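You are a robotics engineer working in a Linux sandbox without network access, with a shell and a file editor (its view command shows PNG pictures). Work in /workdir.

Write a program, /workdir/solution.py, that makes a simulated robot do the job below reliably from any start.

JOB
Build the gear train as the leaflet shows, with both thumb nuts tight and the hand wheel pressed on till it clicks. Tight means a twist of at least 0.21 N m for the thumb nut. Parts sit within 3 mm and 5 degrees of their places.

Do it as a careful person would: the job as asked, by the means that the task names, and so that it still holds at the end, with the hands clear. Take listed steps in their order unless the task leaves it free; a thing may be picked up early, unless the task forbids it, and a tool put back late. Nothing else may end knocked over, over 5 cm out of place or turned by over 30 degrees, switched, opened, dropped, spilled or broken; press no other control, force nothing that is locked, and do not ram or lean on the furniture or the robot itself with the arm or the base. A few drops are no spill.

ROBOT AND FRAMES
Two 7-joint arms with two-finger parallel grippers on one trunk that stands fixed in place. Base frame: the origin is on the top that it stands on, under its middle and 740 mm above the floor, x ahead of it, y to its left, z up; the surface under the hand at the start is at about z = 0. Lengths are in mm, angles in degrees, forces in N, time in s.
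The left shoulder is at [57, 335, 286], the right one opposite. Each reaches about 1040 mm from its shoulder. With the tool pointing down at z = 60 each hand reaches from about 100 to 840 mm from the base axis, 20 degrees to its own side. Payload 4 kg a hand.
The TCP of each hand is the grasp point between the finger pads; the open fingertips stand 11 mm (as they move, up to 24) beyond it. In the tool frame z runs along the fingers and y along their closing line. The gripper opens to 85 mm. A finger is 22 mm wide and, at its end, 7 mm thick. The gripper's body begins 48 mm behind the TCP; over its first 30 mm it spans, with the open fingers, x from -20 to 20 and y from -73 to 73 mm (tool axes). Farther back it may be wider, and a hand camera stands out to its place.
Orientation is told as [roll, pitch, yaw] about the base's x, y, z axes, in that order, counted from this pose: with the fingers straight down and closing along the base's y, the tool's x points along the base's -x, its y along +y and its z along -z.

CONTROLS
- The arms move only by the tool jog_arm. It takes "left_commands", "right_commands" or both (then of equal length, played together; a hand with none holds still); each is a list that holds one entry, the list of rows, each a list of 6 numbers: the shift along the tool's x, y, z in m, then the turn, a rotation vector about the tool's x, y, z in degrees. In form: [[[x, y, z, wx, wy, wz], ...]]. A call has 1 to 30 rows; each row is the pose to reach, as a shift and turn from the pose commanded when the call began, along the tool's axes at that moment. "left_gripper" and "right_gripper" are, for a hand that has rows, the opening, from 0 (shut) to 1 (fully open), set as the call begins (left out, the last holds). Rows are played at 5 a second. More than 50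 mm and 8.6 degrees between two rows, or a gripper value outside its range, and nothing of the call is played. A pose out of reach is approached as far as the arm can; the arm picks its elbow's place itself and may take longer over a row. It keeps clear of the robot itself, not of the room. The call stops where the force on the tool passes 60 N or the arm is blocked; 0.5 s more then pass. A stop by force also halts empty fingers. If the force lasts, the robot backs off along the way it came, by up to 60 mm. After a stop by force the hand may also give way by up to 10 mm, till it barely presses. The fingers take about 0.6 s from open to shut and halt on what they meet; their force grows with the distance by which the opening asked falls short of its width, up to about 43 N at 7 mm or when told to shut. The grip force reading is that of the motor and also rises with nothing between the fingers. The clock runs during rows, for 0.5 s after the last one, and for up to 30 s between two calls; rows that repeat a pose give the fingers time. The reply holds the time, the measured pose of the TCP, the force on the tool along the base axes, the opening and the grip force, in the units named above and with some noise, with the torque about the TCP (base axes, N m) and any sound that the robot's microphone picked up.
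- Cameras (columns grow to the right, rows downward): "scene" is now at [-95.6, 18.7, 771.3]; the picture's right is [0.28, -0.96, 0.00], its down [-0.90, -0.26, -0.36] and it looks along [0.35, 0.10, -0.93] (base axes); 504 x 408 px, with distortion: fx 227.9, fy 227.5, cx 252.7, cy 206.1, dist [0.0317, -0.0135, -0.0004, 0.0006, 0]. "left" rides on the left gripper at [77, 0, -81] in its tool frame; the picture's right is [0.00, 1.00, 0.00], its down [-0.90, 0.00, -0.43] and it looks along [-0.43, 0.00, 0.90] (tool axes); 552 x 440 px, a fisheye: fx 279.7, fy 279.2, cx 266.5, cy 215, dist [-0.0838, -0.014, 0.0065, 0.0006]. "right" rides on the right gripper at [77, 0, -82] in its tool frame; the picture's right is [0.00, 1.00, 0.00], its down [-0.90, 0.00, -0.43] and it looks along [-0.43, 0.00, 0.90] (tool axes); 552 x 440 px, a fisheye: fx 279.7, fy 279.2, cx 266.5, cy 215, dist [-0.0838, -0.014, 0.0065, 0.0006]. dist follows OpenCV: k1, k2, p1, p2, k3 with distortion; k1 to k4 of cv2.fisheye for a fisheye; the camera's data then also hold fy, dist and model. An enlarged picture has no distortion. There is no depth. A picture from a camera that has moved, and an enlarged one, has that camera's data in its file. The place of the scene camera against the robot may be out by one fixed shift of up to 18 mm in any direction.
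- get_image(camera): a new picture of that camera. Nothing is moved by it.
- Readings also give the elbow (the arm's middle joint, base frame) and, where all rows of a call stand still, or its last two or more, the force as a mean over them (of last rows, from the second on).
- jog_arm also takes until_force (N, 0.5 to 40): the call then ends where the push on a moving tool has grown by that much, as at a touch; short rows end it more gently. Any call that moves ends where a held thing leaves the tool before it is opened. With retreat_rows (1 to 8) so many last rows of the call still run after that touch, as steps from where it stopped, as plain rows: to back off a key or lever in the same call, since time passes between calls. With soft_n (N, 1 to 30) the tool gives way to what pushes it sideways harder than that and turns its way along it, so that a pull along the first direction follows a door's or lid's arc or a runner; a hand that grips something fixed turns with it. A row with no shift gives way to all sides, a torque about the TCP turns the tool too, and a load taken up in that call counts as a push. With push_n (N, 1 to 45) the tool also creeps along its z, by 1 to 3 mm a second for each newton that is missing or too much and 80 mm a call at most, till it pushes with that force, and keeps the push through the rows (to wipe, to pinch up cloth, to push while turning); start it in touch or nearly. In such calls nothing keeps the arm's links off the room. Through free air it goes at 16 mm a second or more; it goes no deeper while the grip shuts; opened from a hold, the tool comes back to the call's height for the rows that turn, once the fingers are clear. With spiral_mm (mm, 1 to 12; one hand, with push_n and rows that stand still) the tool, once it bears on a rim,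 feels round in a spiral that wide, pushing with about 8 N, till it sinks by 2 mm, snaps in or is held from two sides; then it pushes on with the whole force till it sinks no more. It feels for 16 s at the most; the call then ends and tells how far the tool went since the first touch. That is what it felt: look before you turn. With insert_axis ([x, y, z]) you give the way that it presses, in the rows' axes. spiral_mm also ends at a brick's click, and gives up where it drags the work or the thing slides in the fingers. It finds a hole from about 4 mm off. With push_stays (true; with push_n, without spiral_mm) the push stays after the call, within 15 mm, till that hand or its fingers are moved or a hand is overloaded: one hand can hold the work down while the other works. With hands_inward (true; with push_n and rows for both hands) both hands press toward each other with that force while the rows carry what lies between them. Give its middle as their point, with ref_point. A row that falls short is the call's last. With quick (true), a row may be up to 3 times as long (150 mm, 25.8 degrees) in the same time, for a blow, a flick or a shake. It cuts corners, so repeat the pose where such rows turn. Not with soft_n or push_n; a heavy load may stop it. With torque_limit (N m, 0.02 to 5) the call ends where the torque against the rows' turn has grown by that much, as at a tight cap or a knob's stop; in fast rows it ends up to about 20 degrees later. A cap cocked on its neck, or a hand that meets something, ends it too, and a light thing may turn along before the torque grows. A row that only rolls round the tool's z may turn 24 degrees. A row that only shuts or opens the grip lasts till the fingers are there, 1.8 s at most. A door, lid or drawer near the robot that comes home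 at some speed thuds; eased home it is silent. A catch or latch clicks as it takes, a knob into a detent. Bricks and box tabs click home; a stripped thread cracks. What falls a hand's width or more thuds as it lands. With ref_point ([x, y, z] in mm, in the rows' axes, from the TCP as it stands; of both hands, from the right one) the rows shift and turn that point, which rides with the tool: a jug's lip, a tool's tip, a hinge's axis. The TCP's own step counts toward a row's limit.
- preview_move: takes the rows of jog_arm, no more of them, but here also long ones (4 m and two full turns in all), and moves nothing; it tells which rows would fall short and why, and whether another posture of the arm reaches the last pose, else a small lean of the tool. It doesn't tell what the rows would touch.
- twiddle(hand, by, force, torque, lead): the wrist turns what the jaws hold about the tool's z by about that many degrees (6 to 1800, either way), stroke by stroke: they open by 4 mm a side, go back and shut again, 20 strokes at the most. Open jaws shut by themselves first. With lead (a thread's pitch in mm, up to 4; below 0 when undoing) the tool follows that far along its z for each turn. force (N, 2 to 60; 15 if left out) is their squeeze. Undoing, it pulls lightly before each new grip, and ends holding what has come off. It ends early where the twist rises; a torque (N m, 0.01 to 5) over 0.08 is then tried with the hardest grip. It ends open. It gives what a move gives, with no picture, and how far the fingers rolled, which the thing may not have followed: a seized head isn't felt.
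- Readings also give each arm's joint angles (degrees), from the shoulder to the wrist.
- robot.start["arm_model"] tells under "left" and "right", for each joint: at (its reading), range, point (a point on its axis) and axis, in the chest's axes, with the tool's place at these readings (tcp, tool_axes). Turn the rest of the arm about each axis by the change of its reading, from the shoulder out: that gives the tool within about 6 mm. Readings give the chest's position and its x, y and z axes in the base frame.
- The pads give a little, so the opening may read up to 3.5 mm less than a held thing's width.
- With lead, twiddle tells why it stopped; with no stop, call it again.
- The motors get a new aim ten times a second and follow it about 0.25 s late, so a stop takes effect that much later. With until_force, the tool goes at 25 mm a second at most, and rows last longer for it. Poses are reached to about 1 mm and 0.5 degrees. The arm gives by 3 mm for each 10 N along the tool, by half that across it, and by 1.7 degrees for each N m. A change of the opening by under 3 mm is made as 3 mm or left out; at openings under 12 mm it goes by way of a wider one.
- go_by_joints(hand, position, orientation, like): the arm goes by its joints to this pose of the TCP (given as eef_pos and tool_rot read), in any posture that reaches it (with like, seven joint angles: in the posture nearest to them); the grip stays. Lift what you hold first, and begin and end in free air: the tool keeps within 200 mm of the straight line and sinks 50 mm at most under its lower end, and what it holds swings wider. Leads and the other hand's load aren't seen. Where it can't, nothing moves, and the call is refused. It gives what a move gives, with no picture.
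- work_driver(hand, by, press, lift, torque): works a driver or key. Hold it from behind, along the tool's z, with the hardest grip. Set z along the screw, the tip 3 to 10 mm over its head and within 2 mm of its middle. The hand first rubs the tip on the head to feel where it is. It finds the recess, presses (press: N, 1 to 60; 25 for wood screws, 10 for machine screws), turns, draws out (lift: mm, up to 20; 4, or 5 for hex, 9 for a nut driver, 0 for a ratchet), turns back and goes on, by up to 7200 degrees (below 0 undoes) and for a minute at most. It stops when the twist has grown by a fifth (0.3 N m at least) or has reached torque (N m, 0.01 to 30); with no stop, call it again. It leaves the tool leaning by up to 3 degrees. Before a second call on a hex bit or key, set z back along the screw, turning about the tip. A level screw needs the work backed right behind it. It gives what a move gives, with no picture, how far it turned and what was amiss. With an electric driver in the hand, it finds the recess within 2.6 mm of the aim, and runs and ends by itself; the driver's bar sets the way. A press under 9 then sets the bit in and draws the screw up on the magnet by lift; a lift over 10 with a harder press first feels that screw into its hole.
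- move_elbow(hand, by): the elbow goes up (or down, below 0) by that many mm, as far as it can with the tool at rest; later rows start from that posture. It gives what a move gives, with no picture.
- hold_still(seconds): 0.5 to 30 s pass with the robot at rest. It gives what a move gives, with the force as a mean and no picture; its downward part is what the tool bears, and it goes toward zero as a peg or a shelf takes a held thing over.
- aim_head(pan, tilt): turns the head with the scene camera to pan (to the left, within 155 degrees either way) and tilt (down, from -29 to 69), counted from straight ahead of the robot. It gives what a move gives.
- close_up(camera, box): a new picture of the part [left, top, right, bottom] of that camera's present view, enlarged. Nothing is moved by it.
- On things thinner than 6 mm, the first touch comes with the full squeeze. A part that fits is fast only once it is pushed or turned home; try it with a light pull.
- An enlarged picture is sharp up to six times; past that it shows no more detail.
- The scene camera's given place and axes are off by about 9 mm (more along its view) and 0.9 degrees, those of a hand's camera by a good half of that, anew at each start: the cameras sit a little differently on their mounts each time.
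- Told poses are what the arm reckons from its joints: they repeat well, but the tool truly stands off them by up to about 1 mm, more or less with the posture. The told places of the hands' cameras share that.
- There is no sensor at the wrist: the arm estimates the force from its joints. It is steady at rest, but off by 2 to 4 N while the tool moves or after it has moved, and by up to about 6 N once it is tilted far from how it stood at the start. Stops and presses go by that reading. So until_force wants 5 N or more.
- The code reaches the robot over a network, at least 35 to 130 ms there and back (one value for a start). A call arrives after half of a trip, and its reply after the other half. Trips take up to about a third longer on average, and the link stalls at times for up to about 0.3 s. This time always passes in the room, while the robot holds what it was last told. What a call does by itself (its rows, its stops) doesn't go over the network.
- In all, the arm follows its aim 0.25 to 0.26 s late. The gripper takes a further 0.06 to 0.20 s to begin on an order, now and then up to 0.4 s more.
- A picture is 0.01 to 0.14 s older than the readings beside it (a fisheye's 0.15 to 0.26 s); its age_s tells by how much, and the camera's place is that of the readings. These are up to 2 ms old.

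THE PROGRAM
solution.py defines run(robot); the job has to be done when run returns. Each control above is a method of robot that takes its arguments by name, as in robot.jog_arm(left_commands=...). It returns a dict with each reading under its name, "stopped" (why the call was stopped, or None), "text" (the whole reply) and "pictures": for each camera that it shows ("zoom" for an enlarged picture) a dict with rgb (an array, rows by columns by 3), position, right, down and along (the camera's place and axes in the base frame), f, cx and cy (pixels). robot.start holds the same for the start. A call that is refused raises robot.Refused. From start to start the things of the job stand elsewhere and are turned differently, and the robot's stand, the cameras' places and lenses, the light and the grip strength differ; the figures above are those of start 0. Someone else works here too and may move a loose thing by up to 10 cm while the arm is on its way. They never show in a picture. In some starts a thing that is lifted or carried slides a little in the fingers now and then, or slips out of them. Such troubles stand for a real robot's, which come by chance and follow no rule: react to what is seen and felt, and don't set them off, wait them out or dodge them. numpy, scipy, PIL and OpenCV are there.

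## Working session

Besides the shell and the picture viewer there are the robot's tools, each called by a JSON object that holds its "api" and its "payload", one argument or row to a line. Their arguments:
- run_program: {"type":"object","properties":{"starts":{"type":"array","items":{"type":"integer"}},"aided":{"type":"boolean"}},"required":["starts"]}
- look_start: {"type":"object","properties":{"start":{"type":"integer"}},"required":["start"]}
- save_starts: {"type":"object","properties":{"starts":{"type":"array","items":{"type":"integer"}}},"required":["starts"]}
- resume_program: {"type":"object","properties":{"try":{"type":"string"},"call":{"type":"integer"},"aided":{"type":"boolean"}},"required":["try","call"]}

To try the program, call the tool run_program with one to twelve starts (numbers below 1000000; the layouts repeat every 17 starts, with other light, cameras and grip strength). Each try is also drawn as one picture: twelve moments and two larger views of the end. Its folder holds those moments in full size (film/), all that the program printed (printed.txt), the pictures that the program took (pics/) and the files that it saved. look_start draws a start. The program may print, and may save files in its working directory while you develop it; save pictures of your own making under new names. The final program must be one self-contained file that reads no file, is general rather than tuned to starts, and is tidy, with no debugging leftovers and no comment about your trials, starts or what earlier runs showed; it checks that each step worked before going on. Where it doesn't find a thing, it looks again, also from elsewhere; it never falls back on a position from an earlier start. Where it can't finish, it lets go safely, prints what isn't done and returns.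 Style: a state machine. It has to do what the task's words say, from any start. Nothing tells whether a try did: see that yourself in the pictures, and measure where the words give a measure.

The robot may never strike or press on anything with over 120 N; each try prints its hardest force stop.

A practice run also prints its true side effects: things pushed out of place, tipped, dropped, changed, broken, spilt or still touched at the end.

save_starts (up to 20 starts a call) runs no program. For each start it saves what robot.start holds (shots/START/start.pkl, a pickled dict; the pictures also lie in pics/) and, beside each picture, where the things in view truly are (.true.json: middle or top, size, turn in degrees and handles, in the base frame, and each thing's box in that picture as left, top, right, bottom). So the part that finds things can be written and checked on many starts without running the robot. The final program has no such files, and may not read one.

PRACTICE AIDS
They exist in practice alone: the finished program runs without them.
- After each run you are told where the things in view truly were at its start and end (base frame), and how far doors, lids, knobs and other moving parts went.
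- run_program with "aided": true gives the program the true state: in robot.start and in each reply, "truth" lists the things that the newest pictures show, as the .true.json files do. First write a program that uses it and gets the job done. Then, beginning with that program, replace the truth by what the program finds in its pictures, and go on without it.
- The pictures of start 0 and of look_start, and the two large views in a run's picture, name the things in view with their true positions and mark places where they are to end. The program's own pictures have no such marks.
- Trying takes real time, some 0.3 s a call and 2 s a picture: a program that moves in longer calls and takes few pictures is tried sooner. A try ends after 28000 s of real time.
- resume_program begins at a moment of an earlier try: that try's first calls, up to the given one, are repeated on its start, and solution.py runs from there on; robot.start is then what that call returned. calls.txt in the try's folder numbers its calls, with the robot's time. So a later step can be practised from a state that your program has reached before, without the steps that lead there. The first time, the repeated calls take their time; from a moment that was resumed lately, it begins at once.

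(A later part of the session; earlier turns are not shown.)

```bash
cd /workdir; cat src/30_arm.py
```

```text
# ---------------------------------------------------------------------------- the arms

FULL_OPENING = 85.0
PAD_HALF_WIDTH = 11.0
TRAVEL_HEIGHT = 128.0       # of the TCP, with the empty fingers over everything but the leaflet
PARK_HEIGHT = 320.0
WRIST_TURN_LIMIT = 150.0
WRIST_RANGE = (258.0, 720.0)  # from the shoulder to the wrist's centre
EASY_REACH = 470.0
UPPER_ARM, FOREARM = 421.0, 314.0
RESTING_JOINTS = [-80.0, 8.0, 0.0, 92.0, 0.0, 80.0, 0.0]
TOUCH_FORCE = 9.0
ROW_STEP, ROW_TURN = 36.0, 7.5
STILL = [0.0] * 6


def finger_reach(opening):
    """How far the fingertips stand beyond the TCP."""
    return math.sqrt(57.15 ** 2 - (opening / 2 - 6) ** 2) - 33.15


def hand_spheres(opening):
    """Spheres (x, y, z, radius) in the tool frame that cover the hand and the wrist."""
    tip, pad = finger_reach(opening), opening / 2
    finger = [(x, pad + 3.5, tip - 4, 4) for x in (-8, -3, 3, 8)]
    finger += [(x, pad + 7, tip - rise, 7.5) for x in (-5, 5) for rise in (13, 22, 31)]
    finger += [(x, pad + 12 + (42 - pad) * k, tip - 42 - 24 * k, 11 + 6 * k)
               for x in (-6, 6) for k in (0, 0.33, 0.67, 1)]
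    finger += [(0, 54, -72, 23), (0, 22, -72, 27), (60, 22, -152, 31)]
    middle = [(0, 0, -112, 42), (-42, 0, -100, 26), (50, 0, -105, 25), (84, 0, -99, 27)]
    middle += [(0, 0, -rise, 50) for rise in range(150, 311, 40)]
    return np.array(finger + [(x, -y, z, r) for x, y, z, r in finger] + middle, float)


class Link:
    """Calls the robot and keeps its newest readings."""

    def __init__(self, robot):
        self.robot = robot
        self.readings = robot.start
        self.sounds = []

    def __call__(self, control, **arguments):
        try:
            reply = getattr(self.robot, control)(**arguments)
        except self.robot.Refused as refusal:
            raise Setback(f"{control} was refused: {refusal}") from refusal
        if "left_eef_pos" in reply:
            self.readings = reply
        self.sounds += re.findall(r"heard: (.*)", reply["text"])
        return reply


class Arm:
    def __init__(self, link, side):
        self.link, self.side = link, side
        self.sign = 1.0 if side == "left" else -1.0
        start = link.robot.start
        model = start["arm_model"][side]
        joints = np.array(model["point"])
        self.shoulder = np.array([*joints[0, :2], joints[1, 2]]) + start["chest position"]
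        self.hand_length = np.linalg.norm(model["tcp"] - joints[5])
        self.mount = np.zeros(6)    # the camera's shift and turn from where it is told to be
        self.plate = None           # the plate's placement as this arm sees it
        self.rest = np.array([*(self.shoulder + 370 * direction(80 * self.sign))[:2],
                              PARK_HEIGHT, 80 * self.sign, 0.0])
        self.parked = False
        self.way_back = []          # along the way that it last took
        self.camera = start["pictures"][side]
        self.camera_pose = self.axes.T @ np.array(
            [self.camera["position"] - self.position]
            + [self.camera[axis] for axis in ("right", "down", "along")]).T

    def reading(self, name):
        return self.link.readings[f"{self.side}_{name}"]

    @property
    def position(self):
        return np.array(self.reading("eef_pos"), float)

    @property
    def axes(self):
        turn = Rotation.from_euler("xyz", self.reading("tool_rot"), degrees=True)
        return turn.as_matrix() @ TOOL_DOWN

    @property
    def opening(self):
        return self.reading("gripper_width")

    @property
    def squeezing(self):
        """Whether the fingers press on something between them."""
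        return self.opening > 4 and self.reading("grasp_force") > 5

    @property
    def pose(self):
        """The present pose, with its heading wound as the wrist's last joint is."""
        position, axes = self.position, self.axes
        heading = bearing(axes[:, 1]) + 90.0
        lean = math.degrees(math.asin(axes[:, 2] @ direction(heading)))
        wound = self.azimuth(position) - self.sign * self.reading("joint angles")[6]
        return np.array([*position, wound + wrap(heading - wound), lean])

    @property
    def solids(self):
        """The links and the hand, as convex solids."""
        wrist = self.position - self.hand_length * self.axes[:, 2]
        joints = (self.shoulder * (1, 1, 0), self.shoulder, self.reading("elbow"), wrist,
                  self.position)
        return [np.concatenate([end + radius * BALL for end in ends])
                for radius, *ends in zip((50, 65, 55, 75), joints, joints[1:])]

    def azimuth(self, points):
        return bearing(np.asarray(points)[..., :2] - self.shoulder[:2])

    def wound(self, point, heading, lean=0.0):
        """A pose whose heading is wound so that the wrist's last joint allows it."""
        azimuth = self.azimuth(point)
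        return np.array([*point[:3], azimuth + wrap(heading - azimuth), lean])

    def wrist_turn(self, poses):
        return np.abs(np.asarray(poses)[..., 3] - self.azimuth(poses))

    def in_range(self, poses, spare=0.0):
        """A quick test of reach; the robot's own preview has the last word.

        The upper arm must never stand upright, since the shoulder may flip over there.
        """
        poses = np.atleast_2d(poses)
        wrists = poses[:, :3] - self.hand_length * attitude(poses)[:, :, 2] - self.shoulder
        spans = np.linalg.norm(wrists, axis=1)
        return np.min([spans - WRIST_RANGE[0], WRIST_RANGE[1] - spans,
                       np.linalg.norm(wrists[:, :2], axis=1) - 150,
                       np.linalg.norm(wrists - UPPER_ARM * UP, axis=1) - FOREARM - 20]) > spare

    def swing(self, start, end):
        """Waypoints from one pose to another, on an arc round the shoulder."""
        first, last = ([distance(pose, self.shoulder), self.azimuth(pose), *pose[2:]]
                       for pose in (start, end))
        arc = np.linspace(first, last, 2 + int(abs(last[1] - first[1]) / 25))[1:]
        return [np.array([*(self.shoulder + reach * direction(azimuth))[:2], *rest])
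                for reach, azimuth, *rest in arc]

    def rows(self, poses):
        axes = self.axes
        shifts = (poses[:, :3] - self.position) @ axes / 1000.0
        turns = Rotation.from_matrix(axes.T @ attitude(poses)).as_rotvec(degrees=True)
        for before, turn in zip(turns, turns[1:]):      # keep on turning past half a turn
            whole = 360.0 * turn / (np.linalg.norm(turn) + 1e-9)
            turn += whole * round((before - turn) @ whole / 360.0 ** 2)
        return np.hstack([shifts, turns]).tolist()

    def reaches(self, waypoints):
        poses = subdivide([self.pose, *waypoints], 1000.0, 40.0)
        poses = poses[::-math.ceil(len(poses) / 30)][::-1]
        try:
            reply = self.link("preview_move", **{f"{self.side}_commands": [self.rows(poses)]})
        except Setback:     # the way is too long or too winding to be previewed
            return False
        return "fall short" not in reply["text"]

    def jog(self, rows, opening=None, **options):
        options[f"{self.side}_commands"] = [rows]
        if opening is not None:
            options[f"{self.side}_gripper"] = min(1.0, opening / FULL_OPENING)
        self.parked = False
        return self.link("jog_arm", **options)

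    def take(self, way, step=ROW_STEP, opening=None):
        start, self.way_back = self.pose, []
        self.follow(way, step, opening)
        self.way_back = [*way[::-1], start]

    def follow(self, waypoints, step=ROW_STEP, opening=None):
        """Moves through free air, and makes sure of having arrived."""
        poses = subdivide([self.pose, *waypoints], step, ROW_TURN)
        for batch in np.array_split(poses, math.ceil(len(poses) / 20)):
            if not self.arrives(batch, opening):
                rest = subdivide([self.pose, batch[-1]], step, ROW_TURN)
                if len(rest) > 2 or not self.arrives(rest, opening):
                    raise Setback(f"the {self.side} arm fell short")

    def arrives(self, poses, opening=None):
        rows = self.rows(poses)
        stopped = self.jog(rows + rows[-1:], opening)["stopped"]
        if stopped:
            raise Setback(f"the {self.side} arm was {stopped.split(';')[0]}")
        return np.linalg.norm(self.position - poses[-1, :3]) < 5

    def settle(self, pose):
        """Moves to a pose nearby and trims what the arm misses it by."""
        self.follow([pose])
        for _ in range(2):
            error = pose - self.pose
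            if math.hypot(*error[:2]) > 0.6 or abs(error[3]) > 0.3:
                self.follow([self.pose + 0.6 * error])

    def rise(self, z):
        """Goes straight up to a height, or as far toward it as the arm can."""
        if self.position[2] < z - 1:
            self.arrives(subdivide([self.pose, at_height(self.pose, z)], ROW_STEP, ROW_TURN))

    def lower(self, z, force=TOUCH_FORCE):
        """Goes straight down to a height; tells whether a touch ended that."""
        down = self.axes.T @ UP * (z - self.position[2])
        count = min(29, max(1, math.ceil(np.linalg.norm(down) / 4)))
        rows = [[*(down * (i + 1) / count / 1000.0), 0.0, 0.0, 0.0] for i in range(count)]
        return bool(self.jog(rows + rows[-1:], until_force=force)["stopped"])

    def raise_elbow(self):
        """Undoes the sideways drift of the elbow that long moves bring."""
        _, lift, twist = self.reading("joint angles")[:3]
        if abs(twist) > 35 and lift > 5:
            self.link("move_elbow", hand=self.side, by=300)

    def park(self):
        """At the resting place there is room to set a flipped shoulder right."""
        if self.reading("joint angles")[1] < 0:
            self.link("go_by_joints", hand=self.side, position=self.reading("eef_pos"),
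                      orientation=self.reading("tool_rot"), like=RESTING_JOINTS)
        self.raise_elbow()
        self.parked = True

    def twist(self, by, torque):
        """Turns a nut down; tells whether the torque was reached."""
        stopped = self.link("twiddle", hand=self.side, by=by, force=15, torque=torque,
                            lead=THREAD_LEAD)["stopped"]
        if stopped and "rose to the torque" not in stopped:
            raise Setback(f"the turning stopped: {stopped}")
        return bool(stopped)

    def set_opening(self, opening):
        self.jog([STILL] * 4, opening)

    def picture(self, points):
        """An enlarged picture of the points from the hand's camera."""
        self.link("hold_still", seconds=0.5)
        offset, right, down, along = (self.axes @ self.camera_pose).T
        whole = dict(self.camera, position=self.position + offset, right=right, down=down,
                     along=along)
        return enlarge(self.link, self.side, View(whole, self.mount), points, 0.8)
```

```bash
cd /workdir; cat src/70_task.py
```

```text
# ---------------------------------------------------------------------------- the job

STATES_PER_STEP = 120       # after so many states without a finished step, it gives up
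HEAD_PANS = (0, 35, -35)
SIDES = (-90, 0, 90, 135, 45, -45, -135)    # from which a hand looks at a part
LOOKOUTS = grid((-70, 130, 330, 530), range(-500, 501, 200))
MESH_TURNS = (12, -12, 6, -6, 18, 0, -15, 9, -3, 15, -9, 3)
SPIRALS = (3, 5, 8)
SLIDE = 7.0                 # by so much a part may have slid in the fingers
SNUG_TORQUE, FIRM_TORQUE = 0.3, 0.42     # N m
SEATING_FORCE, PRESS_FORCE = 10.0, 45.0


class Builder:
    """The state machine: each state is a method that returns the next one."""

    def __init__(self, robot):
        self.link = Link(robot)
        self.arms = [Arm(self.link, side) for side in ("left", "right")]
        self.bench = Bench(self.arms)
        self.eyes = Eyes(self.link, self.bench)
        self.planner = Planner(self.bench)
        self.pans = itertools.cycle(HEAD_PANS)
        self.steps = list(STEPS)
        self.plan = None
        self.grip = None        # while a part is held
        self.begin_step()

    def begin_step(self):
        self.patience = STATES_PER_STEP
        self.part = None        # the one being worked on, as it last stood
        self.wary = False       # after a setback, a part may lie in any way
        self.at_pin = False     # from lowering the part onto its pin till the look at it there
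        self.sank = False       # whether the hand felt it go all the way down
        self.fastened = False   # whether a nut felt tight, the bridge level or the wheel clicked
        self.link.sounds.clear()
        self.planner.tried.clear()
        self.looks = self.look_elsewhere()

    @property
    def step(self):
        return self.steps[0]

    @property
    def arm(self):
        return self.plan.arm

    def run(self):
        state = self.survey
        while state and self.steps and self.patience > 0:
            self.patience -= 1
            try:
                state = state()
            except Setback as setback:
                print(f"{self.step.kind.name}: {setback}")
                self.patience -= 5
                state = self.recover
        self.finish()

    # ------------------------------------------------------------------ getting to know the bench

    def survey(self):
        for arm in self.arms:
            arm.rise(PARK_HEIGHT)
        for arm in self.arms:
            if not arm.parked:
                arm.follow(arm.swing(arm.pose, arm.rest), opening=FULL_OPENING)
                arm.park()
        self.eyes.survey(next(self.pans))
        return self.calibrate

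    def calibrate(self):
        bench = self.bench
        for arm in self.arms:
            stops = bench.visit(arm, to_base(bench.plate, (0, 20, 0)), (-120, -60, 0, 60, 120))
            self.eyes.calibrate(arm, [self.eyes.hand_sight(arm, to_base(bench.plate, ROUND_PLATE))
                                      for _ in stops])
        bench.give_way_to(None)
        self.eyes.anchor(np.mean([arm.plate for arm in self.arms], 0))
        bench.measured = True
        return self.take_stock

    def take_stock(self):
        self.bench.give_way_to(None)
        self.eyes.look_round()
        return self.find

    def candidates(self):
        return self.bench.loose(self.step.kind)

    def find(self):
        if not self.candidates():
            return self.search
        pin = to_base(self.bench.plate, (self.step.station, 0, 0))
        part = self.part = min(self.candidates(),
                               key=lambda part: distance(part.foot, pin) + 1000 * part.fallen)
        trusted = part.checked or self.bench.rests_plainly(part) and not self.wary
        return self.choose_grasp if trusted else self.examine

    def search(self):
        for _ in self.looks:
            if self.candidates():
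                return self.find
        print(f"{self.step.kind.name}: it is nowhere to be seen")
        return None

    def look_elsewhere(self):
        """Looks from where the hand is, from the head, then from all over; yields after each."""
        bench, eyes = self.bench, self.eyes
        last = [] if self.part is None else [self.part.foot * (1, 1, 0)]
        for arm, point in itertools.product(self.arms, last):
            if not arm.parked:
                yield eyes.update([eyes.hand_sight(arm, disc(point, 170))])
        bench.give_way_to(None)
        yield eyes.look_round()
        likely = last + sorted(eyes.blind_spots(), key=lambda point: distance(point, bench.plate))
        others = sorted(LOOKOUTS, key=lambda point: distance(point, [*last, bench.plate][0]))
        for point in filter(bench.holds, likely + others):
            arm = bench.handiest(point)[0]
            for _ in itertools.islice(bench.visit(arm, point, (0, 70, -70), (180.0,)), 2):
                yield eyes.update([eyes.hand_sight(arm, disc(point, 190))])

    def examine(self):
        """Finds from several sides how the part lies."""
        part, bench = self.part, self.bench
        round_it = np.concatenate([part.points, disc(part.middle, 75)])
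        self.eyes.examine(part, (
            self.eyes.hand_sight(arm, round_it) for arm in bench.handiest(part.foot)
            for _ in bench.visit(arm, part.middle, SIDES, (TRAVEL_HEIGHT,))))
        return self.find

    # ------------------------------------------------------------------ fetching a part

    def choose_grasp(self):
        self.plan = self.planner.plan(self.part, self.step)
        return self.approach

    def grasp_pose(self):
        return self.plan.hold.pose(self.arm, self.part)

    def approach(self):
        """Comes down in two stages and looks at each, since things may be moved meanwhile."""
        hold = self.plan.hold
        self.planner.tried.append(self.grasp_pose())
        self.bench.travel(self.arm, at_height(self.grasp_pose(), TRAVEL_HEIGHT),
                          opening=hold.opening)
        if not self.still_there(110):
            return self.find
        self.arm.follow([at_height(self.grasp_pose(), TRAVEL_HEIGHT - 5)])
        self.descend(max(self.part.points[:, 2].max() + 12, 48) + finger_reach(hold.width))
        if not self.still_there(75):
            self.arm.rise(TRAVEL_HEIGHT)
            return self.find
        return self.grasp

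    def still_there(self, radius):
        """Looks at the part and round it; tells whether the chosen grasp still suits."""
        before, hold = self.part, self.plan.hold
        round_it = np.concatenate([before.points, disc(before.foot, radius)])
        self.eyes.update([self.eyes.hand_sight(self.arm, round_it)])
        same = [part for part in self.candidates() if distance(part.middle, before.middle) < 25
                and abs(part.tilt - before.tilt) < 12]
        if not same:
            return False
        self.part = min(same, key=lambda part: distance(part.middle, before.middle))
        blocks = self.planner.obstacles(self.part, hold.width, hold.room)
        return room_at(self.arm, self.grasp_pose(), hold.opening, blocks) > -1

    def descend(self, z):
        if self.arm.lower(z):
            raise Setback("the fingers met something on the way down")

    def grasp(self):
        arm, part, pose = self.arm, self.part, self.grasp_pose()
        self.bench.parts.remove(part)
        arm.settle(at_height(pose, arm.position[2]))
        self.descend(pose[2])
        arm.set_opening(0)
        if not -4 < arm.opening - self.plan.hold.width < 5:
            raise Setback(f"the fingers closed to {arm.opening} mm")
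        self.grip = Grip(arm, part, self.plan.hold, arm.pose)
        self.looks = self.look_elsewhere()
        if self.plan.spot is None and distance(arm.position, self.on_pin(0)) < 4:
            return self.seat
        arm.follow([self.grip.lifted(arm.pose)], step=20)
        self.check_grip()
        return self.carry

    def holding(self):
        """A part that has dropped down its pin leaves the fingers shut on that pin."""
        return (self.grip is not None and self.arm.squeezing
                and not (self.at_pin and self.arm.opening < self.plan.hold.width - 5))

    def check_grip(self):
        if not self.holding():
            raise Setback("it has slipped out of the fingers")
        if not -5 < self.arm.opening - self.plan.hold.width < 6:
            raise Setback("it has turned in the fingers")

    def on_pin(self, z):
        pin = to_base(self.arm.plate, (self.step.station, 0, z))
        return self.grip.pose_for(pin, self.plan.goal_heading)

    def goal(self):
        if self.plan.spot is None:
            return self.on_pin(self.step.entry + 7)
        return self.grip.standing(self.plan.spot, self.plan.goal_heading)

    def carry(self):
        self.bench.travel(self.arm, self.grip.lifted(self.goal()), self.grip.body, step=28)
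        self.check_grip()
        return self.align if self.plan.spot is None else self.set_down

    def set_down(self):
        arm, pose = self.arm, self.goal()
        self.planner.tried.append(pose)
        arm.follow([self.grip.lifted(pose)])
        arm.lower(pose[2] - 2)
        if arm.position[2] > pose[2] + 18 or not self.holding():
            raise Setback("it did not reach the table")
        self.part = self.grip.part_at(arm.pose)
        self.part.foot[2] -= self.part.bottom
        self.bench.parts.append(self.part)
        self.let_go()
        return self.find

    def let_go(self):
        self.arm.set_opening(self.plan.hold.width + FINGER_ROOM - 2)
        self.grip = None
        self.arm.rise(TRAVEL_HEIGHT)

    # ------------------------------------------------------------------ fitting it

    def align(self):
        self.arm.settle(self.goal())
        return self.seat

    def gap(self):
        """How far the held part still has to go down."""
        return self.grip.part_at(self.arm.pose).foot[2] - self.step.let_go

    def seat(self):
        """Lowers the part down its pin, feeling for the pin and for the gaps between teeth."""
        arm, step = self.arm, self.step
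        self.at_pin, self.sank = True, False
        turns, spirals = list(MESH_TURNS if step.meshes else ()), list(SPIRALS)
        while self.gap() > 3 and spirals:
            touched = arm.lower(self.on_pin(step.let_go - 2)[2])
            self.check_grip()
            maybe_on_top = touched and self.gap() + SLIDE > step.entry - step.let_go
            if 3 < self.gap() < TOOTH_HEIGHT + 6 and turns:
                clear = arm.pose + (0, 0, 3, 0, 0)
                arm.follow([clear, np.r_[clear[:3], self.on_pin(0)[3] + turns.pop(0), clear[4]]])
            elif self.gap() > 3 or maybe_on_top:
                arm.jog([STILL] * 5, push_n=SEATING_FORCE, spiral_mm=spirals.pop(0))
        if self.gap() > step.entry - step.let_go - 2.5:
            raise Setback("it does not go onto its pin")
        self.sank = self.gap() < 3
        return {BRIDGE: self.bed, NUT: self.tighten, WHEEL: self.press}.get(step.kind, self.leave)

    def leave(self):
        self.let_go()
        return self.inspect

    def touch(self):
        """Lets go and sets the shut fingertips on the part; tells whether it is right down."""
        arm, step = self.arm, self.step
        top = step.seat + step.kind.height + finger_reach(0)
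        self.let_go()
        arm.set_opening(0)
        arm.settle(np.r_[to_base(arm.plate, (step.station, 0, TRAVEL_HEIGHT)), arm.pose[3], 0])
        arm.lower(top - 3)
        return arm.position[2] < top + 2

    def bed(self):
        """Rubs the bridge down, since one end may have caught on its stud's shoulder."""
        self.arm.jog([STILL] * 5, push_n=SEATING_FORCE, spiral_mm=SPIRALS[self.wary])
        self.fastened = self.touch()
        return self.draw_back

    def tighten(self):
        """Turns the nut down, from a fresh grip if the hand is not right over the stud."""
        arm, step = self.arm, self.step
        nut = Part(NUT, to_base(arm.plate, (step.station, 0, step.let_go)))
        pose = Hold.usual(nut, self.plan.goal_heading).pose(arm, nut)
        self.grip = None
        if np.linalg.norm(arm.position - pose[:3]) > 2.5:
            arm.set_opening(NUT.width + FINGER_ROOM)
            arm.settle(pose)
        snug = any(arm.twist(1800, SNUG_TORQUE) for _ in range(5))
        tight = snug and (arm.twist(90, FIRM_TORQUE) or arm.twist(720, SNUG_TORQUE))
        self.fastened = self.touch() and tight
        return self.draw_back

    def clicked(self):
        return any("snap" in sound or "click" in sound for sound in self.link.sounds)

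    def press(self):
        """Pushes on the wheel with the shut fingertips till it clicks."""
        self.touch()
        self.arm.jog([STILL] * 15, push_n=PRESS_FORCE)
        if not self.clicked():
            self.arm.jog([[0.0, 0.0, 0.001 * row, 0.0, 0.0, 0.0] for row in (1, 2, 3, 3, 3)])
        self.fastened = self.clicked()
        return self.draw_back

    def draw_back(self):
        self.arm.jog([[0.0, 0.0, -0.008 * row, 0.0, 0.0, 0.0] for row in (1, 2, 3, 3)])
        self.arm.rise(TRAVEL_HEIGHT + 10)
        self.arm.set_opening(self.step.kind.width + FINGER_ROOM)
        return self.inspect

    def inspect(self):
        step = self.step
        self.at_pin = False
        part = self.eyes.part_on_pin(self.arm, step)
        if part is None:
            raise Setback("it is not on its pin")
        looks_home = abs(part.foot[2] - step.seat) < (7 if self.sank else 5)
        if not (self.fastened if step.kind in (BRIDGE, NUT, WHEEL) else looks_home):
            self.bench.parts.append(part)
            raise Setback("it is not home")
        part.foot[2] = step.seat
        self.bench.mounted.append(part)
        self.steps.pop(0)
        self.begin_step()
        return self.find

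    # ------------------------------------------------------------------ when things go wrong

    def recover(self):
        self.wary = True
        self.looks = self.look_elsewhere()
        if self.holding():
            return self.put_aside
        self.grip = None
        for arm in self.arms:
            if not arm.parked:
                if arm.squeezing:
                    arm.set_opening(arm.opening + TIGHT_ROOM + 3)
                arm.rise(TRAVEL_HEIGHT)
        if self.at_pin:
            return self.inspect
        return self.take_stock if self.bench.measured else self.survey

    def put_aside(self):
        """Finds a free spot for the held part, so that it can be taken afresh."""
        arm, grip, part = self.arm, self.grip, self.part
        self.grip = None        # so that what does not come up at once is let go
        arm.rise(grip.lifted(arm.pose)[2])
        self.grip, self.at_pin = grip, False
        spots = self.planner.free_spots(part, self.step)[:24:3] + [part.foot * (1, 1, 0)]
        for spot, pose in self.planner.releases(grip, spots):
            if self.bench.way_to(arm, grip.lifted(pose), grip.body):
                self.plan = replace(self.plan, goal_heading=pose[3], spot=spot)
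                return self.carry
        return None

    def finish(self):
        try:
            if self.holding():
                self.arm.lower(self.grip.lifted(self.arm.pose, -2)[2])
                self.let_go()
            if self.bench.plate is not None:
                self.bench.give_way_to(None)
        except Setback as setback:
            print(f"While clearing the hands: {setback}")
        if self.steps:
            print("Not done:", ", ".join(step.kind.name for step in self.steps))


def run(robot):
    Builder(robot).run()
```

```bash
cd /workdir; cat src/50_plan.py; cat src/40_room.py
```

```text
# ---------------------------------------------------------------------------- planning

FINGER_ROOM = 16.0          # how much wider than a part the fingers open
TIGHT_ROOM = 7.0            # the same, where the part lies close to something
FINGER_GAP = 1.8            # between the fingertips and what a part stands on
CARRY_HEIGHT = 98.0         # of a carried part's lowest point
UPRIGHT_LEANS = (0, 10, -10, 20, -20, 30, -30, 38, -38)
LEAN_RANGE = (-44.0, 60.0)  # beyond it the camera or the wrist comes too near the table


def across(radius):
    """The opening of fingers that hold a round section, which may have teeth."""
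    return 2 * TEETH_OUT * radius - 1


@dataclass(frozen=True)
class Hold:
    """Where and how the fingers take a part."""

    heading: float
    lean: float
    level: float        # along the part's axis, from its foot
    width: float
    room: float = FINGER_ROOM
    aside: float = 0.0  # off that axis, toward the heading
    rise: float = 0.0

    @classmethod
    def usual(cls, part, heading, lean=0.0, room=FINGER_ROOM):
        """An upright part is held by its hub, a toppled one where it is widest."""
        if not part.toppled:
            return cls(heading, lean, part.kind.grip, part.kind.width, room)
        radius, bottom, top = max(part.kind.profile)
        return cls(heading, lean, (bottom + top) / 2, across(radius), room)

    @property
    def opening(self):
        return self.width + self.room

    def turn(self, part):
        """From the hand's heading to the part's yaw, in whole quarter turns."""
        if part.directed:
            return 90 * round(wrap(part.yaw - self.heading) / 90)
        return 180 if self.lean > 0 else 0

    def upright_lean(self, part):
        """The lean at which the hand has the part as nearly upright as it can."""
        return float(np.clip(self.lean + direction(self.turn(part))[0] * part.tilt, *LEAN_RANGE))

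    def rights(self, part):
        """Whether that stands the part up, or at least lays it from its head on its side."""
        tilt_left = abs(part.tilt) - abs(self.upright_lean(part) - self.lean)
        return tilt_left < (90 if part.tilt > 150 else part.kind.safe_tilt)

    def pose(self, arm, part):
        heading = part.yaw - self.turn(part) if part.directed else self.heading
        axes = attitude((0, 0, 0, heading, self.lean))
        dip = PAD_HALF_WIDTH * axes[2, 0]   # of the pads' low corner under their middle
        tips = part.place(self.aside * direction(heading - part.yaw) + self.level * UP)
        if part.toppled:
            tips += 7.0 * axes[:, 2]
        else:
            tips += abs(dip) * UP + 0.9 * dip * direction(heading)
        floor = 0.0 if part.kind is BRIDGE else part.bottom
        tips[2] = max(tips[2], floor + FINGER_GAP + abs(dip)) + self.rise
        return arm.wound(tips - finger_reach(self.width) * axes[:, 2], heading, self.lean)


class Grip:
    """How a part sits in a hand that took it at a pose, and at what lean it is put down."""

    def __init__(self, arm, part, hold, pose):
        self.arm, self.part, self.hold, self.start = arm, part, hold, pose
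        self.turn = hold.turn(part)
        self.sense, endwise, _ = direction(self.turn).round()
        self.foot = (part.foot - pose[:3]) @ attitude(pose) * (1, abs(endwise), 1)
        self.lean = pose[4] + hold.rights(part) * (hold.upright_lean(part) - hold.lean)

    def tilt_at(self, lean):
        return self.part.tilt - self.sense * (lean - self.start[4])

    def part_at(self, pose):
        return Part(self.part.kind, pose[:3] + attitude(pose) @ self.foot, pose[3] + self.turn,
                    self.tilt_at(pose[4]))

    def pose_for(self, foot, heading):
        position = foot - attitude((0, 0, 0, heading, self.lean)) @ self.foot
        return self.arm.wound(position, heading, self.lean)

    def lifted(self, pose, bottom=CARRY_HEIGHT):
        return at_height(pose, pose[2] + bottom - self.part_at(pose).bottom)

    def standing(self, spot, heading):
        """The lowest pose over a spot that the part and the fingers allow."""
        pose = self.pose_for(spot, heading)
        pose[:2] += (spot - self.part_at(pose).middle)[:2]
        pose, axes = self.lifted(pose, spot[2]), attitude(pose)
        corner = finger_reach(self.hold.width) * axes[2, 2] - PAD_HALF_WIDTH * abs(axes[2, 0])
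        return at_height(pose, max(pose[2], FINGER_GAP - corner))

    @property
    def body(self):
        held = self.part_at(self.start).points[::2]
        held = (held - self.start[:3]) @ attitude(self.start)
        return np.vstack([hand_spheres(self.hold.width), np.c_[held, np.full(len(held), 2.0)]])


@dataclass
class Plan:
    arm: Arm
    hold: Hold
    goal_heading: float
    spot: np.ndarray = None     # where the part is set down on its way; None: on its pin


def room_at(arm, pose, opening, blocks):
    """The room that the open hand has on its way down to a pose; below 0 if it has none."""
    way = subdivide([at_height(pose, TRAVEL_HEIGHT + 20), pose], 20.0, 8.0)
    if arm.wrist_turn(pose) > WRIST_TURN_LIMIT or not arm.in_range(way):
        return -math.inf
    body = hand_spheres(opening)
    if clearance([block((0, 0), 0, 1e4)], body[body[:, 3] > 12], pose) < 2:
        return -math.inf
    return clearance(blocks, body, way)


class Planner:
    """Chooses the arm and the hold, and a free spot where no hold leads straight to the pin."""

    def __init__(self, bench):
        self.bench = bench
        self.tried = []     # poses that this step has used: a second attempt prefers others

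    def cost(self, arm, pose, opening, blocks):
        """How strained, cramped or stale a pose is; endless where the hand has no room."""
        room = room_at(arm, pose, opening, blocks)
        repeats = sum(np.all(np.abs(pose - old) < (6, 6, 4, 25, 7)) for old in self.tried)
        return arm.wrist_turn(pose) / 15 - min(room, 14.0) + 10 * repeats if room > 0 else math.inf

    def headings(self, part):
        if part.directed:
            return [part.yaw, part.yaw + 180]
        return self.bench.plate[3] + np.arange(0, 360, 15)

    def usual_holds(self, part, leans, room=FINGER_ROOM):
        return [Hold.usual(part, heading, lean, room)
                for lean in leans for heading in self.headings(part)]

    def odd_holds(self, part):
        """Holds that get a part out of a tight place: off its middle, higher up, end to end."""
        kind = part.kind
        plain = [hold for room in (FINGER_ROOM, TIGHT_ROOM)
                 for hold in self.usual_holds(part, (0, 18, -18, 36, -36), room)]
        if not part.toppled:
            asides = range(-90, 91, 15) if kind is BRIDGE else (-6, -3, 0, 3, 6)
            return [replace(hold, aside=aside, rise=rise) for hold in plain for aside in asides
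                    for rise in (0, 5) if hold.room == TIGHT_ROOM]
        holds = [replace(hold, level=level, width=across(radius), rise=rise)
                 for hold in plain for radius, bottom, top in kind.profile
                 for level in np.linspace(bottom - 3, top + 3, 5) for rise in (0, 3)]
        if abs(abs(part.tilt) - 90) < 15:
            holds += [replace(hold, heading=hold.heading + 90, level=kind.height / 2,
                              width=kind.height, aside=aside, rise=rise)
                      for hold in plain for aside in range(-8, 9, 2) for rise in (0, 6)]
        return holds

    def righting_holds(self, part):
        leans = np.linspace(*LEAN_RANGE, 27) if part.fallen else UPRIGHT_LEANS
        return [hold for hold in self.usual_holds(part, leans) if hold.rights(part)]

    def obstacles(self, part, width, room):
        """What is in the way of the fingers, with the wider sections of a toppled part."""
        own = [piece for piece, (radius, _, _) in zip(part_blocks(part, 1), part.kind.profile)
               if part.toppled and across(radius) > width]
        return np.array(self.bench.blocks(part, tight=room < FINGER_ROOM) + own)

    def grips(self, arm, part, holds):
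        """Those of the holds that the hand has room for, the easiest first."""
        obstacles, usual = functools.cache(self.obstacles), Hold.usual(part, 0)

        def cost(grip):
            hold = grip.hold
            oddness = (abs(hold.level - usual.level) + abs(hold.aside)) / 5 + hold.rise / 2
            leaning = max(abs(hold.lean), abs(grip.lean)) / (4 if part.fallen else 1)
            return (self.cost(arm, grip.start, hold.opening, obstacles(part, hold.width, hold.room))
                    + oddness + leaning + abs(grip.tilt_at(grip.lean)) - hold.room)

        return cheapest([Grip(arm, part, hold, hold.pose(arm, part)) for hold in holds], cost)

    def seat_poses(self, arm, step):
        """The clear poses for holding a part on its pin, with the fingers across the row."""
        seated = Part(step.kind, to_base(arm.plate, (step.station, 0, step.let_go)), arm.plate[3])
        poses = [Hold.usual(seated, seated.yaw + turn).pose(arm, seated) for turn in (0, 180)]
        opening, blocks = step.kind.width + FINGER_ROOM, self.bench.standing_blocks()
        return cheapest(poses, lambda pose: self.cost(arm, pose, opening, blocks))

    def free_spots(self, part, step):
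        """Places for a part from which some arm can take it straight to its pin."""
        bench = self.bench
        blocks = bench.blocks(without=part)
        placers = [arm for arm in bench.arms if self.seat_poses(arm, step)]
        posts = [(0, 0)] + [arm.shoulder for arm in bench.arms]

        def cost(spot):
            there = Part(part.kind, spot, bench.plate[3])
            room = clearances(blocks, there.points).min()
            handy = any(arm.in_range(Hold.usual(there, 0).pose(arm, there), spare=35)
                        for arm in placers)
            aside = min(distance(spot, post) for post in posts)
            if room < 22 or not handy or aside < 165 or not bench.is_table(spot):
                return math.inf
            repeats = sum(distance(spot, old) < 50 for old in self.tried)
            return (distance(spot, part.foot) / 10 + distance(spot, bench.plate) / 20
                    + 10 * repeats - min(room, 50))

        spots = to_base(bench.plate, grid(range(-330, 331, 30), range(-240, 121, 30)))
        return cheapest(spots, cost)

    def can_right(self, part, blocks):
        """Whether a hand can stand the part up, once it has settled on the table."""
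        tilt = min((0, *part.kind.falls), key=lambda tilt: abs(tilt - part.tilt))
        part = part.moved(0 * UP, tilt=tilt - part.tilt)
        part = part.moved(-part.bottom * UP)
        return any(room_at(arm, hold.pose(arm, part), hold.opening, blocks) > 8
                   for hold in self.righting_holds(part) for arm in self.bench.arms)

    def releases(self, grip, spots):
        """The spots where the hand can set the part down, each with its pose there.

        A part that stays toppled is laid so that it can be stood up next.
        """
        blocks, opening = self.bench.blocks(without=grip.part), grip.hold.width + FINGER_ROOM
        turns = [-grip.turn] if grip.part.kind is BRIDGE else range(0, 360, 20)
        for spot in spots:
            poses = [grip.standing(spot, self.bench.plate[3] + turn) for turn in turns]
            for pose in cheapest(poses, lambda pose: self.cost(grip.arm, pose, opening, blocks)):
                if grip.hold.rights(grip.part) or self.can_right(grip.part_at(pose), blocks):
                    yield spot, pose
                    break

    def way_to_grasp(self, grip):
        arm, grasp = grip.arm, grip.start
        self.bench.give_way_to(arm)
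        arm.raise_elbow()
        hover = at_height(grasp, max(TRAVEL_HEIGHT, grip.lifted(grasp)[2]))
        ways = self.bench.routes(arm, arm.pose, hover, hand_spheres(grip.hold.opening))
        return next((way for way in itertools.islice(ways, 2) if arm.reaches([*way, grasp])), None)

    def leads_on(self, grip, there, goal):
        """Whether the arm, having gone that way to the grasp, can carry the part to the goal."""
        lifted = grip.lifted(grip.start)
        carries = self.bench.routes(grip.arm, lifted, grip.lifted(goal), grip.body, grip.part)
        return any(grip.arm.reaches([*there, lifted, *carry, goal])
                   for carry in itertools.islice(carries, 2))

    def straight_to_pin(self, arm, part, step, holds):
        goals = [] if part.fallen else self.seat_poses(arm, step)
        for grip in self.grips(arm, part, holds)[:6] if goals else []:
            there = self.way_to_grasp(grip)
            for goal in goals if there else []:
                reversed_bridge = abs(wrap(grip.part_at(goal).yaw - arm.plate[3])) > 90
                if part.kind is BRIDGE and reversed_bridge:
                    continue
                if self.leads_on(grip, there, goal):
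                    return Plan(arm, grip.hold, goal[3])
        return None

    def by_way_of_spot(self, arm, part, step, holds):
        attitudes = {}
        for grip in self.grips(arm, part, holds):
            attitudes.setdefault((grip.hold.heading, grip.hold.lean), grip)
        spots = self.free_spots(part, step)[:40] if attitudes else []
        for grip in itertools.islice(attitudes.values(), 30):
            there = self.way_to_grasp(grip)
            releases = self.releases(grip, spots if there else [])
            for spot, goal in itertools.islice(releases, 0, 9, 3):
                if self.leads_on(grip, there, goal):
                    return Plan(arm, grip.hold, goal[3], spot)
        return None

    def plan(self, part, step):
        pin = to_base(self.bench.plate, (step.station, 0, 0))

        def strain(arm):
            reaches = [distance(point, arm.shoulder) for point in (part.foot, pin)]
            return max(abs(reach - EASY_REACH) for reach in reaches) + 40 * arm.parked

        ways = ((self.straight_to_pin, self.usual_holds(part, (0,))),
                (self.straight_to_pin, self.usual_holds(part, (0,), TIGHT_ROOM)),
                (self.by_way_of_spot, self.righting_holds(part)),
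                (self.by_way_of_spot, self.odd_holds(part)))
        for (way, holds), arm in itertools.product(ways, cheapest(self.bench.arms, strain)):
            plan = way(arm, part, step, holds)
            if plan:
                return plan
        raise Setback(f"no arm can take the {part.kind.name}")


# ---------------------------------------------------------------------------- the bench

TRUNK_RADIUS = 52.0
ARM_BASE_RADIUS = 52.0
BRACKET = slab((84, 25), 70, 150) - (22, 0, 0)     # on the trunk, for the head's pole
FLATS = (((0, 0, 0), PLATE_HALF, PLATE_TOP), ((0, STAND_OFFSET, 0), STAND_HALF, RACK_TOP),
         (RACK_OFFSET, RACK_HALF, RACK_TOP))


def block(centre, top, radius=0.0, half=(0.0, 0.0), yaw=0.0):
    """An upright prism over a rectangle that is grown by a radius."""
    return [centre[0], centre[1], yaw, half[0], half[1], radius, top]


def part_blocks(part, margin):
    if not part.directed:
        return [block(part.foot, part.foot[2] + top + margin, radius * TEETH_OUT + margin)
                for radius, _, top in part.kind.profile]
    blocks = []
    for solid in part.solids:
        centre = solid.mean(0)
        half = np.abs(to_local(np.array([*centre, part.yaw]), solid)).max(0)
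        blocks.append(block(centre, centre[2] + half[2] + margin, margin, half, part.yaw))
    return blocks


def beyond(first, second):
    """The distance from a corner's region, given the distances beyond its two sides."""
    outside = np.hypot(np.maximum(first, 0), np.maximum(second, 0))
    return outside + np.minimum(np.maximum(first, second), 0)


def clearances(blocks, points):
    """How far each point is from the nearest block; below 0 inside it."""
    x, y, yaw, half_x, half_y, radius, top = np.asarray(blocks, float).T
    cos, sin = np.cos(np.radians(yaw)), np.sin(np.radians(yaw))
    dx, dy = points[..., 0, None] - x, points[..., 1, None] - y
    beside = beyond(np.abs(dx * cos + dy * sin) - half_x, np.abs(dy * cos - dx * sin) - half_y)
    return beyond(beside - radius, points[..., 2, None] - top).min(-1)


def clearance(blocks, body, poses):
    """How near a body of spheres in the tool frame comes to the blocks at these poses."""
    poses = np.atleast_2d(poses)
    centres = np.einsum("pij,sj->psi", attitude(poses), body[:, :3]) + poses[:, None, :3]
    return (clearances(blocks, centres) - body[:, 3]).min()


@dataclass
class Bench:
    """Where things stand, as last seen."""

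    arms: list
    plate: np.ndarray = None
    leaflet: np.ndarray = None      # the middle of its front edge; its own y runs backward
    parts: list = field(default_factory=list)   # the loose ones
    mounted: list = field(default_factory=list)
    tiles: list = field(default_factory=list)   # the head's last sights of the table
    measured: bool = False      # whether the hands' cameras have made these places exact

    def wanted(self):
        """The kinds of the parts that are still to be mounted, the widest first."""
        kinds = dict.fromkeys(step.kind for step in STEPS[len(self.mounted):])
        return sorted(kinds, key=lambda kind: -kind.radius)

    def loose(self, kind):
        return [part for part in self.parts if part.kind is kind]

    def holds(self, point):
        """Whether a point lies in the work area, which ends at the leaflet."""
        return (distance(point, self.plate) < 600 and point[0] > -130
                and to_local(self.leaflet, point)[1] < 110)

    def floor(self, point):
        """The height of the flat thing under a point."""
        local = to_local(self.plate, point)
        for middle, half, top in FLATS:
            if np.all(np.abs(local - middle)[:2] < half):
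                return top
        return 0.0

    def rests_plainly(self, part):
        """Whether a part is where one picture is enough to tell how it lies."""
        if part.kind is BRIDGE:
            return distance(part.foot, to_base(self.plate, (0, STAND_OFFSET, 0))) < 15
        return not part.fallen and part.foot[2] < RACK_TOP + 1

    def is_table(self, point):
        """Whether the head has seen bare table all round a point."""
        points = np.concatenate([disc(point, radius) for radius in (8, 18, 28)])
        return any(tile.sample(tile.likeness(("wood",)), tile.project(points)).min() > 0
                   for tile in self.tiles)

    def pins(self):
        return [to_base(self.plate, cylinder((station, 0), PIN_RADIUS, PLATE_TOP, top))
                for station, top in PINS]

    def fixtures(self):
        """The plate, the stand and the rack with its pegs, as convex solids."""
        solids = [slab(half, 0, top) + middle for middle, half, top in FLATS]
        solids += [slab((6, STAND_HALF[1]), 0, STAND_TOP + 6) + (s, STAND_OFFSET, 0)
                   for s in (-STAND_POST, STAND_POST)]
        solids += [cylinder((s, 0), 4, 0, 20) + RACK_OFFSET for s in RACK_PEGS]
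        return [to_base(self.plate, solid) for solid in solids]

    def scenery(self):
        """The leaflet and the robot's feet, as convex solids."""
        tent = np.concatenate([LEAFLET_FACE, LEAFLET_FACE * (1, 0, 0) + (0, LEAFLET_DEPTH, 0)])
        return [to_base(self.leaflet, tent), cylinder((0, 0), TRUNK_RADIUS - 5, 0, 60), BRACKET,
                *(cylinder(arm.shoulder, ARM_BASE_RADIUS - 5, 0, 150) for arm in self.arms)]

    def fixture_blocks(self, margin):
        pieces = [(middle, top, 0, half) for middle, half, top in FLATS]
        pieces += [((station, 0, 0), top, PIN_RADIUS, (0, 0)) for station, top in PINS]
        pieces += [((s, STAND_OFFSET, 0), STAND_TOP + 6, 1, (6, STAND_HALF[1]))
                   for s in (-STAND_POST, STAND_POST)]
        pieces += [(np.add(RACK_OFFSET, (s, 0, 0)), 22, PIN_RADIUS, (0, 0)) for s in RACK_PEGS]
        return [block(to_base(self.plate, middle), top, radius + margin, half, self.plate[3])
                for middle, top, radius, half in pieces]

    def standing_blocks(self, tight=False):
        """The robot's own feet, the leaflet as a stair, and whatever lies behind the leaflet."""
        blocks = [block((0, 0), 1000, TRUNK_RADIUS)]
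        blocks += [block(arm.shoulder, arm.shoulder[2], ARM_BASE_RADIUS) for arm in self.arms]
        if self.leaflet is not None:
            back, top = LEAFLET_RIDGE
            margin = 1 if tight else 10 if self.measured else 30
            for share in np.linspace(0, 1, 14, endpoint=False):
                half = (LEAFLET_HALF_WIDTH, (LEAFLET_DEPTH - share * back) / 2)
                centre = to_base(self.leaflet, (0, LEAFLET_DEPTH - half[1], 0))
                blocks.append(block(centre, top * (share + 1 / 14) + margin, margin, half,
                                    self.leaflet[3]))
            behind = to_base(self.leaflet, (0, LEAFLET_DEPTH + 500, 0))
            blocks.append(block(behind, top, 0, (1000, 500), self.leaflet[3]))
        return blocks

    def blocks(self, without=None, tight=False):
        """All that is in the way; tight blocks leave only the margin of the hand's spheres."""
        others = [part for part in self.parts + self.mounted if part is not without]
        return (self.standing_blocks(tight) + self.fixture_blocks(-0.5 if tight else 1.5)
                + [piece for part in others for piece in part_blocks(part, -0.5 if tight else 3)])

    def give_way_to(self, arm):
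        for other in self.arms:
            if other is not arm and not other.parked:
                other.rise(TRAVEL_HEIGHT)
                self.travel(other, other.rest, opening=FULL_OPENING)
                other.park()

    def routes(self, arm, start, end, body, without=None):
        """Ways between two poses that keep the body clear, in one swing or by one corner."""
        blocks = self.blocks(without)
        least = min(4.0, clearance(blocks, body, [start, end]) - 0.5)
        spots = [start[:2], end[:2]]
        spots += [(arm.shoulder + reach * direction(arm.sign * angle))[:2]
                  for reach in range(270, 661, 65) for angle in range(-90, 91, 12)]
        corners = [arm.wound((*spot, high[2]), like[3], like[4])
                   for spot in spots for like in (end, start)
                   for high in sorted((start, end), key=lambda pose: -pose[2])]
        corners.sort(key=lambda c: round(distance(start, c) + distance(c, end) - c[2] / 4))
        direct = [arm.swing(start, end)] if abs(start[2] - end[2]) < 80 else []
        cornered = (arm.swing(start, corner) + arm.swing(corner, end) for corner in corners
                    if arm.wrist_turn(corner) < WRIST_TURN_LIMIT)
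        for way in itertools.chain(direct, cornered):
            poses = subdivide([start, *way], 15.0, 8.0)
            if arm.in_range(poses, spare=-6) and clearance(blocks, body, poses) >= least:
                yield way

    def way_to(self, arm, end, body=None, opening=None):
        arm.raise_elbow()
        if body is None:
            body = np.vstack([hand_spheres(width) for width in (arm.opening, opening or 0)])
        ways = itertools.islice(self.routes(arm, arm.pose, end, body), 12)
        return next(filter(arm.reaches, ways), None)

    def travel(self, arm, end, body=None, step=ROW_STEP, opening=None):
        """An empty hand that finds no way on first goes back the way it came."""
        way = self.way_to(arm, end, body, opening)
        if not way and body is None and arm.way_back:
            arm.take(arm.way_back)
            way = self.way_to(arm, end, body, opening)
        if not way:
            raise Setback(f"no clear way for the {arm.side} arm")
        arm.take(way, step, opening)

    def handiest(self, point):
        return cheapest(self.arms, lambda arm: abs(distance(arm.shoulder, point) - EASY_REACH))

    def standpoints(self, arm, point, heading, z):
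        """Clear poses of the open hand from which its camera sees a point, the nearest first."""
        ideal = point - 35 * direction(heading)
        for place in (ideal, *disc(ideal, 45, 8), *disc(ideal, 90, 8)):
            reach = np.clip(distance(place, arm.shoulder), 275, 680)
            place = arm.shoulder + reach * direction(arm.azimuth(place))
            pose = arm.wound((*place[:2], z), heading)
            if (distance(pose, point) < 260 and arm.wrist_turn(pose) < WRIST_TURN_LIMIT
                    and clearance(self.blocks(), hand_spheres(FULL_OPENING), pose) > 15):
                yield pose

    def visit(self, arm, point, turns, heights=(TRAVEL_HEIGHT, 180.0)):
        """Takes the hand to one such pose for each turn of it, if it can; yields at each."""
        for turn, z in zip(turns, itertools.cycle(heights)):
            poses = self.standpoints(arm, point, arm.azimuth(point) + turn, z)
            for pose in itertools.islice(poses, 2):
                self.give_way_to(arm)
                way = self.way_to(arm, pose, opening=FULL_OPENING)
                if way:
                    arm.take(way, opening=FULL_OPENING)
                    yield pose
                    break
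```

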